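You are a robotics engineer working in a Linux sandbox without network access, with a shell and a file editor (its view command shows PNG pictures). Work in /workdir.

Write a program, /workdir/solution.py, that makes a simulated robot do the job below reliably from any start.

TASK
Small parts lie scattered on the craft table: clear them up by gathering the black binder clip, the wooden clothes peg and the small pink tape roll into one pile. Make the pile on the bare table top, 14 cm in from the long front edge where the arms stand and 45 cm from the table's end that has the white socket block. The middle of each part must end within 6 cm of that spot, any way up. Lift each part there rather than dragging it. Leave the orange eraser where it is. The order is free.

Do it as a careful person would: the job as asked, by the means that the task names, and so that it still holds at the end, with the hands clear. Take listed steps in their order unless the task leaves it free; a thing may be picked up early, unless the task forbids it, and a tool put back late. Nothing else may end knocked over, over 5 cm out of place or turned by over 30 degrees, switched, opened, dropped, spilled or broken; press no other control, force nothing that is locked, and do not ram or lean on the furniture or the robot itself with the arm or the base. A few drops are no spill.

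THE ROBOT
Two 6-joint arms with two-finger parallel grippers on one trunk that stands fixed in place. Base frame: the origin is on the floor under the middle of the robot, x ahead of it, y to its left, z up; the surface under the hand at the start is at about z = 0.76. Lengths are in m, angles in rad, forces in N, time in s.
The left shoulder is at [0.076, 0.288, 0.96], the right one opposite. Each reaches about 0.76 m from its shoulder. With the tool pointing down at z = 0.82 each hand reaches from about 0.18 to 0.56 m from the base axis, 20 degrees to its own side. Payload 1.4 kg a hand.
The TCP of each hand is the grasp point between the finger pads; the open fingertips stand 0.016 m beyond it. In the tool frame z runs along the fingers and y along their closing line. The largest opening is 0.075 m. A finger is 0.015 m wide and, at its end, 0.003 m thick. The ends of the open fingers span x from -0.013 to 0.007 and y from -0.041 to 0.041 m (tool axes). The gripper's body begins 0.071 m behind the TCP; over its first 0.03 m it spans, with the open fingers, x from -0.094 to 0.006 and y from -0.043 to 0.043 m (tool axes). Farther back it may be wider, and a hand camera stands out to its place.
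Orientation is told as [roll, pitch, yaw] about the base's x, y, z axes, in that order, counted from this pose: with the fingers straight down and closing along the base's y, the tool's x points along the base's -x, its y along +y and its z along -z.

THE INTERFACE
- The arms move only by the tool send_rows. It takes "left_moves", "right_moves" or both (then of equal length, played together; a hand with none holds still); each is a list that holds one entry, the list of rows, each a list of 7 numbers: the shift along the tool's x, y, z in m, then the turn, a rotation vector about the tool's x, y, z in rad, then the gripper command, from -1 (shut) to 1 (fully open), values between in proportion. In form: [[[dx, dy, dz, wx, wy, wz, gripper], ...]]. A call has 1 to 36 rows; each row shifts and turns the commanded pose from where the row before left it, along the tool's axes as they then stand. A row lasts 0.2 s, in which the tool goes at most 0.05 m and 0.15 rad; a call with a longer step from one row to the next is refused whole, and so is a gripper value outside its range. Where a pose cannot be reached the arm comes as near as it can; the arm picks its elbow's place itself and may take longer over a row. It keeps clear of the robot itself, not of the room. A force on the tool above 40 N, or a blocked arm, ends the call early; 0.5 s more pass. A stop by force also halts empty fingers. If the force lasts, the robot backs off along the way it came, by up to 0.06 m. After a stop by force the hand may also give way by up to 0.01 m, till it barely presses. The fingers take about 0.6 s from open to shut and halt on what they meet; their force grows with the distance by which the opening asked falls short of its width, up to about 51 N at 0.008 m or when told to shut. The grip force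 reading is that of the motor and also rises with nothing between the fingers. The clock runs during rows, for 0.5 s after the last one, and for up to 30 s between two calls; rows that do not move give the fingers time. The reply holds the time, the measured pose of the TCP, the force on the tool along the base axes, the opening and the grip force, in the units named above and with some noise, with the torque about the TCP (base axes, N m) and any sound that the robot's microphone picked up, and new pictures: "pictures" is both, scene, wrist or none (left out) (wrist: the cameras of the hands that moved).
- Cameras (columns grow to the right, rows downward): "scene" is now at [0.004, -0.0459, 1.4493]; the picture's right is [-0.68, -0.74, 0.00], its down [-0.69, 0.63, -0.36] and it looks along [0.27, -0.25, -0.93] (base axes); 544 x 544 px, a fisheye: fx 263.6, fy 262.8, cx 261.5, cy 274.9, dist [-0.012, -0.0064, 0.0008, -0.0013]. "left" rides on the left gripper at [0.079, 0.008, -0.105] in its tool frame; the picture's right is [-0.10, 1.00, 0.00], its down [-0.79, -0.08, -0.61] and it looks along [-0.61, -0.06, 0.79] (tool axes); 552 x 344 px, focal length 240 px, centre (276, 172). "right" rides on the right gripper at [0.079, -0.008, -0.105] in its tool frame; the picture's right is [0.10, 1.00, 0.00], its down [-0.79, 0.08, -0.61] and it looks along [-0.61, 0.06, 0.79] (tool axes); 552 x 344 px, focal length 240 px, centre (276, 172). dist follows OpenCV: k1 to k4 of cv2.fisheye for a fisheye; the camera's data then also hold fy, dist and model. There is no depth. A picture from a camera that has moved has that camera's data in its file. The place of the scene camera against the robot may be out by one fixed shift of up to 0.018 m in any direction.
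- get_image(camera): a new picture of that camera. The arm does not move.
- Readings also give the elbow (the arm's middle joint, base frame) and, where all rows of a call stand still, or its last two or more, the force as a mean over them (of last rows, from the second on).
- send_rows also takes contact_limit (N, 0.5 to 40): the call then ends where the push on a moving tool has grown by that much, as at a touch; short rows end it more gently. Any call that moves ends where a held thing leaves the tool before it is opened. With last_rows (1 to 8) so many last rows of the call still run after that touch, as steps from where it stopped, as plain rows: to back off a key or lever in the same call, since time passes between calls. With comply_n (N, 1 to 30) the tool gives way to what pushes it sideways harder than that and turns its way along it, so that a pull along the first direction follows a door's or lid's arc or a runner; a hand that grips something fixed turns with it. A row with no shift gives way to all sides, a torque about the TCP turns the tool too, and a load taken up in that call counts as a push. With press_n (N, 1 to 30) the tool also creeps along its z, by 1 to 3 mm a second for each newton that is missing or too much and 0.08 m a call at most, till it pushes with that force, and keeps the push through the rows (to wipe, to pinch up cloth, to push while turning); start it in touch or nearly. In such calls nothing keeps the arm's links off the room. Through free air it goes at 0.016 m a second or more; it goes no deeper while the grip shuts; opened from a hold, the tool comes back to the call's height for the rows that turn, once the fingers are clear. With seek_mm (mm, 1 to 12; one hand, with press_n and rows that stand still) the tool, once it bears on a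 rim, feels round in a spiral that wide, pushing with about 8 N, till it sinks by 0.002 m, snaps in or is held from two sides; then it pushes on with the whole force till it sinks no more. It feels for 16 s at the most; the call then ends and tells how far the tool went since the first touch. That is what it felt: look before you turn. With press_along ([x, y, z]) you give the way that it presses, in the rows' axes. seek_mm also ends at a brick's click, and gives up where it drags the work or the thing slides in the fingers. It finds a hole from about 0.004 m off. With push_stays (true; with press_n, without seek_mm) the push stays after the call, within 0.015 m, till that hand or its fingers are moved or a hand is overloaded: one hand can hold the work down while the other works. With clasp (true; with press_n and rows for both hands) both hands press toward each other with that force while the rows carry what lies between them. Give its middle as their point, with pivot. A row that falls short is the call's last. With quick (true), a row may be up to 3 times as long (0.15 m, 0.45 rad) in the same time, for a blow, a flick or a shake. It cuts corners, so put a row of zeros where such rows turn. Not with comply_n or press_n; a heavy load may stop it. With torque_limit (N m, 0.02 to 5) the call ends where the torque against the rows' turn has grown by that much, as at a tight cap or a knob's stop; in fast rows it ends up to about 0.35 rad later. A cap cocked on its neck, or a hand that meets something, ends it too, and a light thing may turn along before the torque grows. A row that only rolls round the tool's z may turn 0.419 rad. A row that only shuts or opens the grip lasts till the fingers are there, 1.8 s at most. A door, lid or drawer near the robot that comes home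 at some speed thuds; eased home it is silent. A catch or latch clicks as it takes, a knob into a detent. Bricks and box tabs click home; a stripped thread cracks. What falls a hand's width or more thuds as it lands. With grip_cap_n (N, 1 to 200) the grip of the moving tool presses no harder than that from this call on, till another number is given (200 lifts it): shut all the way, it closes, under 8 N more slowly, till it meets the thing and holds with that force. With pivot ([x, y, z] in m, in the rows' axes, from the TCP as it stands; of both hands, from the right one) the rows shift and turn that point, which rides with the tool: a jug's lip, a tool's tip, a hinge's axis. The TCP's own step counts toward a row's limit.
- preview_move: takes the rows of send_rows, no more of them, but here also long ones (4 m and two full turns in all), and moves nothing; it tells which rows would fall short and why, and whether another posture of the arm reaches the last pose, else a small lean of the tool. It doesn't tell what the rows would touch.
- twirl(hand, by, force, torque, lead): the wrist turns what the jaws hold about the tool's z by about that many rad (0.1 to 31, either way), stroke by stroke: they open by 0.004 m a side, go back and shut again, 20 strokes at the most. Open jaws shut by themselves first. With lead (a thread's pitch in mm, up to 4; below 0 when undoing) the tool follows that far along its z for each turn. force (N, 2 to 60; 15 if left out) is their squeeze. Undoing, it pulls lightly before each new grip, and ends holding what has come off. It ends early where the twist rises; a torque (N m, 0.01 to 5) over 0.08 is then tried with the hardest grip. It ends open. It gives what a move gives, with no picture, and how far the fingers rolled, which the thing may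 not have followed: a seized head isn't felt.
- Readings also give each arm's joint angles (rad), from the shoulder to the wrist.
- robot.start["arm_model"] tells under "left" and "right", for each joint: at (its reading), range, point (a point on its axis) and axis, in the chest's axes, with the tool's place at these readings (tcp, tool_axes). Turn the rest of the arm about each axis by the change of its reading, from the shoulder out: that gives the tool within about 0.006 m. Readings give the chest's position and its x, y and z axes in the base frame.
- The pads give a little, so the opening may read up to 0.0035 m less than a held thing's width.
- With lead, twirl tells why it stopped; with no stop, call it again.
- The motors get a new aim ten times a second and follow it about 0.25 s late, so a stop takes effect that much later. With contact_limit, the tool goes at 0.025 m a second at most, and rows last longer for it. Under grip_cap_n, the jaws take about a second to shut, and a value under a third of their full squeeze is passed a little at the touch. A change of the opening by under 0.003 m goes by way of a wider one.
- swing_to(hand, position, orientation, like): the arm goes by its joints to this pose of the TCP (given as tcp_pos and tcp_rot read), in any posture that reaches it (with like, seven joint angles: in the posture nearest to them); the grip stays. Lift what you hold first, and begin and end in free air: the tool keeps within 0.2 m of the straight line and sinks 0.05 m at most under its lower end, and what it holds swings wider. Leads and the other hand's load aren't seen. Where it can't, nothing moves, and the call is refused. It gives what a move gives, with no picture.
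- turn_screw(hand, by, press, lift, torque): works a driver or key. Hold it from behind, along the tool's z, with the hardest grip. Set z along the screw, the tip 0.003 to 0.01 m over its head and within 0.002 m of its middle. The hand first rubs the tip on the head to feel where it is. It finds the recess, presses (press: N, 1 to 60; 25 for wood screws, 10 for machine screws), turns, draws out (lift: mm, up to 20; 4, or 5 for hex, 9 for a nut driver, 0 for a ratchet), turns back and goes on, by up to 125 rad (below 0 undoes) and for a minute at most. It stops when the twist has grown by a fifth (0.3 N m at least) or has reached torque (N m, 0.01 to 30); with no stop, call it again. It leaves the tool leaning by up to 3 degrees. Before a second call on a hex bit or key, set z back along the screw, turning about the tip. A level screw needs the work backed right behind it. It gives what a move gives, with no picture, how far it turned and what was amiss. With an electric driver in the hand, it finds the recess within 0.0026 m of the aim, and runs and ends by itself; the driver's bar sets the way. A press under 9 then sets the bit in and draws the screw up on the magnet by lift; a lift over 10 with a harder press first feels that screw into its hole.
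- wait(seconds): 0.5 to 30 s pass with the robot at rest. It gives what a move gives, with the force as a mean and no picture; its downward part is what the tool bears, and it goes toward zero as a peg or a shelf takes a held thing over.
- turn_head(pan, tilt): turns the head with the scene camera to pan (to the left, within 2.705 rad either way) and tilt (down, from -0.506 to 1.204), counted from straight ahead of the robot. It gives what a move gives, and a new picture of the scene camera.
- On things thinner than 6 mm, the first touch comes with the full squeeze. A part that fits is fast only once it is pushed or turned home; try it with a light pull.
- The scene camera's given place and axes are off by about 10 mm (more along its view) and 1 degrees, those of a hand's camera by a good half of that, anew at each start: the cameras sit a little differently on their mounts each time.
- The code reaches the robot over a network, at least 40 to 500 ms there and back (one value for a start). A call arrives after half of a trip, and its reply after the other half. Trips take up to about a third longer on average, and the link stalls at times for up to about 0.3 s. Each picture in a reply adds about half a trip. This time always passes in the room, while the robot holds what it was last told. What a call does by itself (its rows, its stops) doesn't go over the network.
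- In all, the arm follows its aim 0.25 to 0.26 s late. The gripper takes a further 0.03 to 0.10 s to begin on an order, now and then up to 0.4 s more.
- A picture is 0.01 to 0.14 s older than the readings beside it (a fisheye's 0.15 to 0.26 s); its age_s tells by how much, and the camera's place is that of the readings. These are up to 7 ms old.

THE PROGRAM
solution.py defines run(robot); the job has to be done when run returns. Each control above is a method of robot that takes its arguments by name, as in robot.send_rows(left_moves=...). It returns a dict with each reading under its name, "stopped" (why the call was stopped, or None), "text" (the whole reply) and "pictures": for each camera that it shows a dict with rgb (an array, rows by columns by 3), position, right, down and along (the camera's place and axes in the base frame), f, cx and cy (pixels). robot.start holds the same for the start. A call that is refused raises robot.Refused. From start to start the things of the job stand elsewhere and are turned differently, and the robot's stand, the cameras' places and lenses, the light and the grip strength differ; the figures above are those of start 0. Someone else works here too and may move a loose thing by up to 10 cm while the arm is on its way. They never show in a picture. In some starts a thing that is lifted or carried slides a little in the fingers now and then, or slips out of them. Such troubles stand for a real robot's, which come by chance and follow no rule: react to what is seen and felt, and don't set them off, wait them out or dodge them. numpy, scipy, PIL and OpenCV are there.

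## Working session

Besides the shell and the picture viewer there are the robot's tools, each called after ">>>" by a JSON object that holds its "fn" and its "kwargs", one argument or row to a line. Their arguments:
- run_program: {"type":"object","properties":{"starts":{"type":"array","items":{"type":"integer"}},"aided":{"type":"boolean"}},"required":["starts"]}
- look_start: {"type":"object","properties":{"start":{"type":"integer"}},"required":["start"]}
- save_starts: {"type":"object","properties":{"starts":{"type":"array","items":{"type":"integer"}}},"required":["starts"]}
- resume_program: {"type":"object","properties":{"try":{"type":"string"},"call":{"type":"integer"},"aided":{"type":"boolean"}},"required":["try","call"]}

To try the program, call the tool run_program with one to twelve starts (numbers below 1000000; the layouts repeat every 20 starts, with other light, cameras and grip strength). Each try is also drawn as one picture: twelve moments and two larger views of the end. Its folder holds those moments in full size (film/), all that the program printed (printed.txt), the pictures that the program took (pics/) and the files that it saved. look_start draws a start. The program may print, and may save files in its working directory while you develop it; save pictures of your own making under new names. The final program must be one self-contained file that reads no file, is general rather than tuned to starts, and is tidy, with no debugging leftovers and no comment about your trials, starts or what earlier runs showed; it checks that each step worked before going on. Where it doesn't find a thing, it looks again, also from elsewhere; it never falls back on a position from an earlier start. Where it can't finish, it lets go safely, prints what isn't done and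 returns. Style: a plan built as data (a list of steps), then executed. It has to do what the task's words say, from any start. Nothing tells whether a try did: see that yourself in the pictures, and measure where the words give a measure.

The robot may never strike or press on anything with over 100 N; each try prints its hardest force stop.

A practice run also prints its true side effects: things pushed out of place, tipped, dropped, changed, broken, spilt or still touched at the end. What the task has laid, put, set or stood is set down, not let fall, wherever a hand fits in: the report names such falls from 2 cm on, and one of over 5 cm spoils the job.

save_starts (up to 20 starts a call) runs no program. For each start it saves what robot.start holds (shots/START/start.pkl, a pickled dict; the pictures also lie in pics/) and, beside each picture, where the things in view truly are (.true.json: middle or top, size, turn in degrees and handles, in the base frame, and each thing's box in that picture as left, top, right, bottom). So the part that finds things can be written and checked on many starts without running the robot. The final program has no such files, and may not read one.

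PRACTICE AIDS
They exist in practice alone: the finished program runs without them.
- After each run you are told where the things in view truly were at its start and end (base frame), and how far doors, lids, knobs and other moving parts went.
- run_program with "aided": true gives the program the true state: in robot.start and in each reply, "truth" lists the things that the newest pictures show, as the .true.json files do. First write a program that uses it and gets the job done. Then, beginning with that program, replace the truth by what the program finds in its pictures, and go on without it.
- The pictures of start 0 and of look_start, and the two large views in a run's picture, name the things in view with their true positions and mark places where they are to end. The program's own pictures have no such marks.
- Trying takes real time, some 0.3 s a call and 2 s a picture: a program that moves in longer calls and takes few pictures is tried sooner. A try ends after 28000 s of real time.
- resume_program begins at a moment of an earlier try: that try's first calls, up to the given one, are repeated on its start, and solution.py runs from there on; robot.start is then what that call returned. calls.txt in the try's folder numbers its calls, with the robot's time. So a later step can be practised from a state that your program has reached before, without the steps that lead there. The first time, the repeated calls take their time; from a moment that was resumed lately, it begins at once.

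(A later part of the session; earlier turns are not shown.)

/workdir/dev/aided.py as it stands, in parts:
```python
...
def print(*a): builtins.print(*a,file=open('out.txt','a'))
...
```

```bash
cd /workdir && cmp solution.py dev/main.py; wc -l solution.py; ls runs | tail -15; grep -il "left the tool" runs/012_*/calls.txt; ls runs/012_*100*
```

```text
970 solution.py
011_start61
011_start62
011_start63
012_start100
012_start101
012_start102
012_start103
012_start104
012_start105
012_start106
012_start107
012_start108
012_start109
012_start110
012_start111
calls.txt
film
film.png
pics
printed.txt
solution.py
```

>>> {"fn": "run_program", "kwargs": {
  "starts": [112,113,114,115,116,117,118,119]
}}

```text
start 112: the program ran to its end; ended at 188 s after 105 calls; force stops 0; side effects: none; picture: runs/013_start112/film.png
truly, at the start (base frame, m): paper tape roll middle [0.511, -0.093, 0.767], turned 115.0 degrees; front table edge top [0.465, 0.4, 0.76], turned -90.0 degrees; binder clip middle [0.381, -0.127, 0.768], turned 119.0 degrees; clothes peg middle [0.481, 0.122, 0.764], turned -78.0 degrees; eraser middle [0.545, 0.14, 0.765], turned -90.0 degrees; brush cap middle [0.65, 0.093, 0.768], turned 10.0 degrees; sponge middle [0.66, -0.17, 0.776]; mixing saucer middle [0.675, -0.04, 0.768], turned -90.0 degrees
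truly, at the end (base frame, m): paper tape roll middle [0.5, -0.014, 0.767], turned 91.0 degrees; front table edge top [0.465, 0.4, 0.76], turned -90.0 degrees; binder clip middle [0.439, -0.018, 0.768], turned 92.0 degrees; clothes peg middle [0.473, 0.026, 0.764], turned -2.0 degrees; eraser middle [0.545, 0.14, 0.765], turned -90.0 degrees
truly, parts that move: small spray bottle trigger turns from 0 (shut) to 20 (open) degrees: -0 at the start, -0 to -0 on the way, -0 at the end
done: calibrate the hand cameras
done: find the table
done: measure the spot for the pile
done: begin the pile with the tape roll
done: check the spot from the head
done: have the tape roll in the pile
done: have the binder clip in the pile
done: have the clothes peg in the pile
done: check the pile from close by
done: confirm the pile from the head
done: take the hands clear

start 113: the program ran to its end; ended at 192 s after 103 calls; force stops 0; side effects: none; picture: runs/013_start113/film.png
truly, at the start (base frame, m): paper tape roll middle [0.544, -0.203, 0.767], turned 144.0 degrees; front table edge top [0.465, 0.4, 0.76], turned -90.0 degrees; binder clip middle [0.451, -0.29, 0.768], turned 74.0 degrees; clothes peg middle [0.437, 0.113, 0.764], turned 141.0 degrees; eraser middle [0.545, 0.14, 0.765], turned -90.0 degrees; brush cap middle [0.65, 0.093, 0.768], turned 10.0 degrees; sponge middle [0.66, -0.17, 0.776]; paint rag middle [0.665, -0.335, 0.762], its own corners [[0.595, -0.273, 0.76], [0.594, -0.28, 0.762], [0.598, -0.279, 0.764], [0.602, -0.275, 0.765]], 27% lying open; mixing saucer middle [0.675, -0.04, 0.768], turned -90.0 degrees
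truly, at the end (base frame, m): paper tape roll middle [0.5, -0.032, 0.767], turned 133.0 degrees; front table edge top [0.465, 0.4, 0.76], turned -90.0 degrees; binder clip middle [0.443, -0.025, 0.768], turned 88.0 degrees; clothes peg middle [0.47, 0.022, 0.764], turned -179.0 degrees; eraser middle [0.545, 0.14, 0.765], turned -90.0 degrees
truly, parts that move: small spray bottle trigger turns from 0 (shut) to 20 (open) degrees: -0 at the start, -0 to -0 on the way, -0 at the end
done: calibrate the hand cameras
done: find the table
done: measure the spot for the pile
done: begin the pile with the tape roll
done: check the spot from the head
done: have the tape roll in the pile
done: have the binder clip in the pile
done: have the clothes peg in the pile
done: check the pile from close by
done: confirm the pile from the head
done: take the hands clear

start 114: the program ran to its end; ended at 167 s after 99 calls; force stops 0; side effects: none; picture: runs/013_start114/film.png
truly, at the start (base frame, m): paper tape roll middle [0.522, -0.084, 0.767], turned -136.0 degrees; front table edge top [0.415, 0.35, 0.76], turned -90.0 degrees; binder clip middle [0.339, -0.207, 0.768], turned -96.0 degrees; clothes peg middle [0.435, 0.209, 0.764], turned -61.0 degrees; sponge middle [0.61, -0.22, 0.776]; mixing saucer middle [0.625, -0.09, 0.768], turned -90.0 degrees; eraser middle [0.495, 0.09, 0.765], turned -90.0 degrees; brush cap middle [0.6, 0.043, 0.768], turned 10.0 degrees; paint rag middle [0.615, -0.385, 0.762], its own corners [[0.545, -0.323, 0.76], [0.544, -0.33, 0.762], [0.548, -0.329, 0.764], [0.552, -0.325, 0.765]], 27% lying open
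truly, at the end (base frame, m): paper tape roll middle [0.453, -0.056, 0.767], turned -161.0 degrees; front table edge top [0.415, 0.35, 0.76], turned -90.0 degrees; binder clip middle [0.39, -0.06, 0.768], turned -86.0 degrees; clothes peg middle [0.416, -0.019, 0.764], turned 1.0 degrees; paint rag middle [0.615, -0.385, 0.762], its own corners [[0.545, -0.323, 0.76], [0.544, -0.33, 0.762], [0.548, -0.329, 0.764], [0.552, -0.325, 0.765]], 27% lying open; sponge middle [0.61, -0.22, 0.776]
truly, parts that move: small spray bottle trigger turns from 0 (shut) to 20 (open) degrees: -0 at the start, -0 to -0 on the way, -0 at the end; heat tool switch slides from 0 (shut) to 12 (open) mm: 0 at the start, 0 to 0 on the way, 0 at the end
done: calibrate the hand cameras
done: find the table
done: measure the spot for the pile
done: begin the pile with the tape roll
done: check the spot from the head
done: have the tape roll in the pile
done: have the binder clip in the pile
done: have the clothes peg in the pile
done: check the pile from close by
done: confirm the pile from the head
done: take the hands clear

start 115: the program ran to its end; ended at 220 s after 133 calls; force stops 0; side effects: none; picture: runs/013_start115/film.png
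truly, at the start (base frame, m): paper tape roll middle [0.521, -0.093, 0.767], turned -62.0 degrees; front table edge top [0.465, 0.4, 0.76], turned -90.0 degrees; binder clip middle [0.481, -0.175, 0.768], turned -130.0 degrees; clothes peg middle [0.438, 0.283, 0.764], turned -171.0 degrees; eraser middle [0.545, 0.14, 0.765], turned -90.0 degrees; sponge middle [0.66, -0.17, 0.776]; mixing saucer middle [0.675, -0.04, 0.768], turned -90.0 degrees
truly, at the end (base frame, m): paper tape roll middle [0.501, -0.013, 0.767], turned -107.0 degrees; front table edge top [0.465, 0.4, 0.76], turned -90.0 degrees; binder clip middle [0.438, -0.011, 0.768], turned -93.0 degrees; clothes peg middle [0.478, 0.034, 0.764], turned 180.0 degrees; eraser middle [0.545, 0.14, 0.765], turned -90.0 degrees
truly, parts that move: small spray bottle trigger turns from 0 (shut) to 20 (open) degrees: -0 at the start, -0 to -0 on the way, -0 at the end; heat tool switch slides from 0 (shut) to 12 (open) mm: 0 at the start, 0 to 0 on the way, 0 at the end
done: calibrate the hand cameras
done: find the table
done: measure the spot for the pile
done: begin the pile with the tape roll
done: check the spot from the head
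done: have the tape roll in the pile
done: have the binder clip in the pile
done: have the clothes peg in the pile
done: check the pile from close by
done: confirm the pile from the head
done: take the hands clear

start 116: the program ran to its end; ended at 186 s after 106 calls; force stops 0; side effects: none; picture: runs/013_start116/film.png
truly, at the start (base frame, m): paper tape roll middle [0.496, -0.174, 0.767], turned 4.0 degrees; front table edge top [0.465, 0.35, 0.76], turned -90.0 degrees; binder clip middle [0.403, -0.26, 0.768], turned -144.0 degrees; clothes peg middle [0.455, 0.191, 0.764], turned 70.0 degrees; sponge middle [0.66, -0.22, 0.776]; eraser middle [0.545, 0.09, 0.765], turned -90.0 degrees; paint rag middle [0.665, -0.385, 0.762], its own corners [[0.595, -0.323, 0.76], [0.594, -0.33, 0.762], [0.598, -0.329, 0.764], [0.602, -0.325, 0.765]], 27% lying open; mixing saucer middle [0.675, -0.09, 0.768], turned -90.0 degrees; brush cap middle [0.65, 0.043, 0.768], turned 10.0 degrees
truly, at the end (base frame, m): paper tape roll middle [0.497, -0.058, 0.767], turned -10.0 degrees; front table edge top [0.465, 0.35, 0.76], turned -90.0 degrees; binder clip middle [0.436, -0.06, 0.768], turned -90.0 degrees; clothes peg middle [0.469, -0.012, 0.764], turned -2.0 degrees; paint rag middle [0.665, -0.385, 0.762], its own corners [[0.595, -0.323, 0.76], [0.594, -0.33, 0.762], [0.598, -0.329, 0.764], [0.602, -0.325, 0.765]], 27% lying open
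truly, parts that move: small spray bottle trigger turns from 0 (shut) to 20 (open) degrees: -0 at the start, -0 to -0 on the way, -0 at the end
done: calibrate the hand cameras
done: find the table
done: measure the spot for the pile
done: begin the pile with the tape roll
done: check the spot from the head
done: have the tape roll in the pile
done: have the binder clip in the pile
done: have the clothes peg in the pile
done: check the pile from close by
done: confirm the pile from the head
done: take the hands clear

start 117: the program ran to its end; ended at 201 s after 119 calls; force stops 0; side effects: none; picture: runs/013_start117/film.png
truly, at the start (base frame, m): paper tape roll middle [0.483, -0.098, 0.767], turned -84.0 degrees; front table edge top [0.415, 0.4, 0.76], turned -90.0 degrees; binder clip middle [0.417, -0.189, 0.768], turned -48.0 degrees; clothes peg middle [0.378, 0.124, 0.764], turned 111.0 degrees; sponge middle [0.61, -0.17, 0.776]; eraser middle [0.495, 0.14, 0.765], turned -90.0 degrees; paint rag middle [0.615, -0.335, 0.762], its own corners [[0.545, -0.273, 0.76], [0.544, -0.28, 0.762], [0.548, -0.279, 0.764], [0.552, -0.275, 0.765]], 27% lying open; mixing saucer middle [0.625, -0.04, 0.768], turned -90.0 degrees; brush cap middle [0.6, 0.093, 0.768], turned 10.0 degrees; small spray bottle trigger middle [0.741, -0.38, 0.94], turned to -0.0 degrees (shut 0.0, open 20.0)
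truly, at the end (base frame, m): paper tape roll middle [0.442, -0.027, 0.767], turned -147.0 degrees; front table edge top [0.415, 0.4, 0.76], turned -90.0 degrees; binder clip middle [0.386, -0.028, 0.768], turned -94.0 degrees; clothes peg middle [0.413, 0.017, 0.764], turned -180.0 degrees; paint rag middle [0.615, -0.335, 0.762], its own corners [[0.545, -0.273, 0.76], [0.544, -0.28, 0.762], [0.548, -0.279, 0.764], [0.552, -0.275, 0.765]], 27% lying open; eraser middle [0.495, 0.14, 0.765], turned -90.0 degrees
truly, parts that move: small spray bottle trigger turns from 0 (shut) to 20 (open) degrees: -0 at the start, -0 to -0 on the way, -0 at the end; heat tool switch slides from 0 (shut) to 12 (open) mm: 0 at the start, 0 to 0 on the way, 0 at the end
done: calibrate the hand cameras
done: find the table
done: measure the spot for the pile
done: begin the pile with the tape roll
done: check the spot from the head
done: have the tape roll in the pile
done: have the binder clip in the pile
done: have the clothes peg in the pile
done: check the pile from close by
done: confirm the pile from the head
done: take the hands clear

start 118: the program ran to its end; ended at 203 s after 117 calls; force stops 0; side effects: none; picture: runs/013_start118/film.png
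truly, at the start (base frame, m): paper tape roll middle [0.528, -0.095, 0.767], turned -168.0 degrees; front table edge top [0.415, 0.35, 0.76], turned -90.0 degrees; binder clip middle [0.357, -0.198, 0.768], turned -68.0 degrees; clothes peg middle [0.471, 0.192, 0.764], turned -48.0 degrees; eraser middle [0.495, 0.09, 0.765], turned -90.0 degrees; sponge middle [0.61, -0.22, 0.776]; brush cap middle [0.6, 0.043, 0.768], turned 10.0 degrees; mixing saucer middle [0.625, -0.09, 0.768], turned -90.0 degrees; water brush middle [0.662, 0.272, 0.769], turned -89.0 degrees; paint rag middle [0.615, -0.385, 0.762], its own corners [[0.545, -0.323, 0.76], [0.544, -0.33, 0.762], [0.548, -0.329, 0.764], [0.552, -0.325, 0.765]], 27% lying open; scrap paper middle [0.741, 0.108, 0.763], its own corners [[0.64, 0.187, 0.763], [0.627, 0.048, 0.763], [0.843, 0.029, 0.763], [0.855, 0.168, 0.763]], 100% lying open
truly, at the end (base frame, m): paper tape roll middle [0.451, -0.071, 0.767], turned 170.0 degrees; front table edge top [0.415, 0.35, 0.76], turned -90.0 degrees; binder clip middle [0.39, -0.062, 0.768], turned -90.0 degrees; clothes peg middle [0.418, -0.022, 0.764], turned 0.0 degrees; paint rag middle [0.615, -0.385, 0.762], its own corners [[0.545, -0.323, 0.76], [0.544, -0.33, 0.762], [0.548, -0.329, 0.764], [0.552, -0.325, 0.765]], 27% lying open; sponge middle [0.61, -0.22, 0.776]
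truly, parts that move: small spray bottle trigger turns from 0 (shut) to 20 (open) degrees: -0 at the start, -0 to -0 on the way, -0 at the end; heat tool switch slides from 0 (shut) to 12 (open) mm: 0 at the start, 0 to 0 on the way, 0 at the end
done: calibrate the hand cameras
done: find the table
done: measure the spot for the pile
done: begin the pile with the tape roll
done: check the spot from the head
done: have the tape roll in the pile
done: have the binder clip in the pile
done: have the clothes peg in the pile
done: check the pile from close by
done: confirm the pile from the head
done: take the hands clear

start 119: the program ran to its end; ended at 213 s after 113 calls; force stops 0; side effects: none; picture: runs/013_start119/film.png
truly, at the start (base frame, m): paper tape roll middle [0.507, -0.122, 0.767], turned -29.0 degrees; front table edge top [0.415, 0.4, 0.76], turned -90.0 degrees; binder clip middle [0.409, -0.298, 0.768], turned 170.0 degrees; clothes peg middle [0.286, 0.091, 0.764], turned 87.0 degrees; eraser middle [0.495, 0.14, 0.765], turned -90.0 degrees; sponge middle [0.61, -0.17, 0.776]; paint rag middle [0.615, -0.335, 0.762], its own corners [[0.545, -0.273, 0.76], [0.544, -0.28, 0.762], [0.548, -0.279, 0.764], [0.552, -0.275, 0.765]], 27% lying open; brush cap middle [0.6, 0.093, 0.768], turned 10.0 degrees; mixing saucer middle [0.625, -0.04, 0.768], turned -90.0 degrees
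truly, at the end (base frame, m): paper tape roll middle [0.449, -0.016, 0.767], turned -51.0 degrees; front table edge top [0.415, 0.4, 0.76], turned -90.0 degrees; binder clip middle [0.392, -0.004, 0.768], turned -80.0 degrees; clothes peg middle [0.421, 0.043, 0.764], turned -178.0 degrees; eraser middle [0.495, 0.14, 0.765], turned -90.0 degrees; paint rag middle [0.615, -0.335, 0.762], its own corners [[0.545, -0.273, 0.76], [0.544, -0.28, 0.762], [0.548, -0.279, 0.764], [0.552, -0.275, 0.765]], 27% lying open
truly, parts that move: small spray bottle trigger turns from 0 (shut) to 20 (open) degrees: -0 at the start, -0 to -0 on the way, -0 at the end
done: calibrate the hand cameras
done: find the table
done: measure the spot for the pile
done: begin the pile with the tape roll
done: check the spot from the head
done: have the tape roll in the pile
done: have the binder clip in the pile
done: have the clothes peg in the pile
done: check the pile from close by
done: confirm the pile from the head
done: take the hands clear
```

```bash
cd /workdir && python - <<'E'
import numpy as np
D={112:((.465,.4),[(.5,-.014),(.439,-.018),(.473,.026)]),
113:((.465,.4),[(.5,-.032),(.443,-.025),(.47,.022)]),
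114:((.415,.35),[(.453,-.056),(.39,-.06),(.416,-.019)]),
115:((.465,.4),[(.501,-.013),(.438,-.011),(.478,.034)]),
116:((.465,.35),[(.497,-.058),(.436,-.06),(.469,-.012)]),
117:((.415,.4),[(.442,-.027),(.386,-.028),(.413,.017)]),
118:((.415,.35),[(.451,-.071),(.39,-.062),(.418,-.022)]),
119:((.415,.4),[(.449,-.016),(.392,-.004),(.421,.043)])}
for s,(e,p) in D.items():
    g=np.array(e)+(.005,-.4); print(s,g.round(3),(np.linalg.norm(np.array(p)-g,axis=1)*1000).round())
E
for d in runs/012_* runs/013_*; do echo $d $(wc -l < $d/calls.txt) $(grep -ic "left the tool\|slip\|thud\|stopped" $d/calls.txt) $(grep -vc "^done" $d/printed.txt) $(cmp -s $d/solution.py solution.py && echo same); done; head -30 runs/013_start115/calls.txt | cut -c1-200
```

```text
112 [0.47 0.  ] [33. 36. 26.]
113 [0.47 0.  ] [44. 37. 22.]
114 [ 0.42 -0.05] [34. 32. 31.]
115 [0.47 0.  ] [34. 34. 35.]
116 [ 0.47 -0.05] [28. 35. 38.]
117 [0.42 0.  ] [35. 44. 18.]
118 [ 0.42 -0.05] [37. 32. 28.]
119 [0.42 0.  ] [33. 28. 43.]
runs/012_start100 128 0 0 same
runs/012_start101 138 0 0 same
runs/012_start102 139 0 0 same
runs/012_start103 118 0 0 same
runs/012_start104 126 0 0 same
runs/012_start105 104 0 0 same
runs/012_start106 130 0 0 same
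runs/012_start107 145 0 0 same
runs/012_start108 142 0 0 same
runs/012_start109 112 0 0 same
runs/012_start110 104 0 0 same
runs/012_start111 127 0 0 same
runs/013_start112 105 0 0 same
runs/013_start113 103 0 0 same
runs/013_start114 99 0 0 same
runs/013_start115 133 0 0 same
runs/013_start116 106 0 0 same
runs/013_start117 119 0 0 same
runs/013_start118 117 0 0 same
runs/013_start119 113 0 0 same
1 2.8 s send_rows
2 5.4 s send_rows
3 6.4 s send_rows
4 8.2 s send_rows
5 9.2 s send_rows
6 11.2 s send_rows
7 12.2 s send_rows
8 15.0 s send_rows
9 15.9 s send_rows
10 17.8 s send_rows
11 18.7 s send_rows
12 20.8 s send_rows
13 21.7 s send_rows
14 23.0 s turn_head
15 25.8 s send_rows
16 25.9 s get_image
17 28.3 s send_rows
18 29.2 s send_rows
19 32.5 s send_rows
20 33.5 s send_rows
21 36.7 s send_rows
22 36.8 s get_image
23 41.6 s send_rows
24 42.6 s send_rows
25 44.8 s send_rows
26 45.7 s send_rows
27 46.8 s send_rows
28 48.5 s send_rows
29 49.5 s send_rows
30 50.4 s send_rows
```

View /workdir/runs/013_start115/film.png

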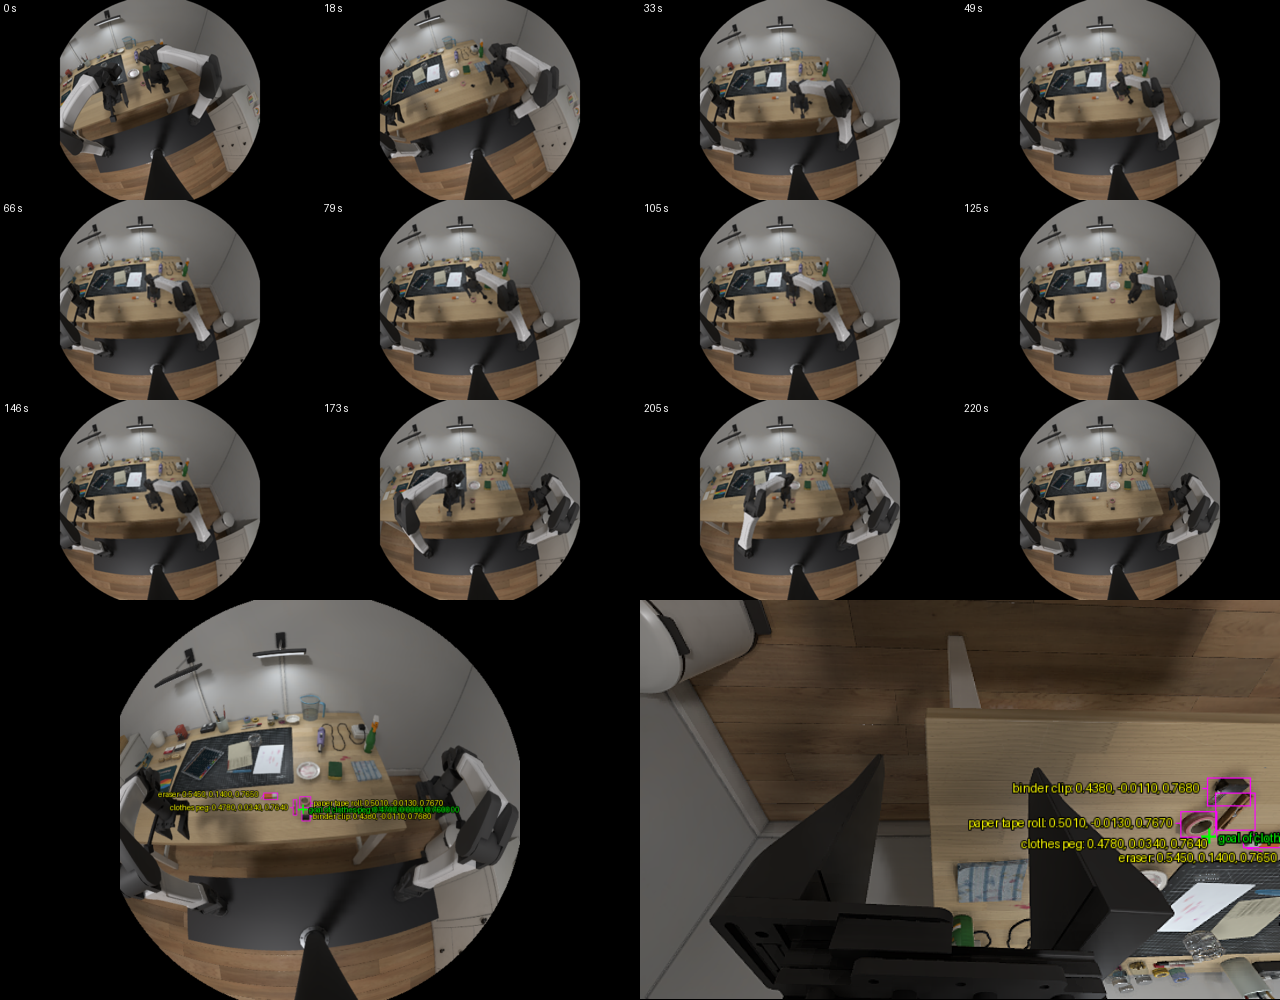

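```bash
cd /workdir && grep -nE "open\(|imwrite|imread|pickle|truth|np\.(load|save)|debug|TODO|start [0-9]|trial" solution.py; echo ---; grep -n "^import\|^from\|print(" solution.py; echo ---; tail -75 solution.py; python -m pyflakes solution.py 2>&1 | head
```

```text
---
7:from dataclasses import dataclass
8:from itertools import cycle, islice, product
10:import cv2
11:import numpy as np
12:from scipy.optimize import least_squares
13:from scipy.spatial import cKDTree
14:from scipy.spatial.transform import Rotation
163:    def footprint(self):
963:            print("refused:", refusal)
966:        print("done:" if done else "NOT done:", step.aim)
969:            print("NOT done:", "; ".join(later.aim for later in plan[index + 1:]))
---
                return False
            self.tries[part] += 1
            if grasp := self.line_up(part):
                if held := self.straddle(part, grasp):
                    self.carry(held)
                self.hand.rise()
                if part in self.brought and part in self.piled():
                    break
                self.failed[part].append(grasp)
        return True

    def check_pile(self):
        """Look the whole pile over and put right any part that is not in it."""
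        for _ in range(2):
            self.use(self.right)
            piled = self.piled_from_above(self.spot)
            done = all([self.gather(part) for part in PARTS if part not in piled])
            if len(piled) == len(PARTS):
                break
        return done

    def confirm_pile(self, anchor):
        """See from the head that the pile lies as it was left; in doubt, check it closely again."""
        done = False
        for picture, edges in self.surveys():
            view = TopView(picture, self.spot, 0.14, 0.002, TABLE_Z, edges)
            if len(self.landmarks) == len(PARTS) and (sighting := view.find(anchor)):
                shift = sighting.xy - self.known[anchor].xy
                if all(view.shows(self.known[part].shifted(shift)) for part in PARTS):
                    return True
            done = self.check_pile()
        return done

    def let_go(self):
        """Set down whatever a hand still holds and take the hands away."""
        for hand in self.hands:
            if hand.opening == 0:
                hand.touch_down()
                hand.move(opening=hand.width + 0.012)
        self.clear_hands()


@dataclass
class Step:
    aim: str
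    action: object
    arguments: tuple = ()
    needed: bool = False  # the later steps make no sense without it


def run(robot):
    job = Job(robot)
    plan = [
        Step("calibrate the hand cameras", job.calibrate_cameras),
        Step("find the table", job.find_table, needed=True),
        Step("measure the spot for the pile", job.measure_spot),
        Step(f"begin the pile with the {TAPE.name}", job.gather, (TAPE,)),
        Step("check the spot from the head", job.correct_spot, (TAPE,)),
        *(Step(f"have the {part.name} in the pile", job.gather, (part,)) for part in PARTS),
        Step("check the pile from close by", job.check_pile),
        Step("confirm the pile from the head", job.confirm_pile, (TAPE,)),
        Step("take the hands clear", job.clear_hands),
    ]
    for index, step in enumerate(plan):
        try:
            done = step.action(*step.arguments)
        except robot.Refused as refusal:
            print("refused:", refusal)
            job.let_go()
            done = False
        print("done:" if done else "NOT done:", step.aim)
        if step.needed and not done:
            job.let_go()
            print("NOT done:", "; ".join(later.aim for later in plan[index + 1:]))
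            return
python3.13: No module named pyflakes
```

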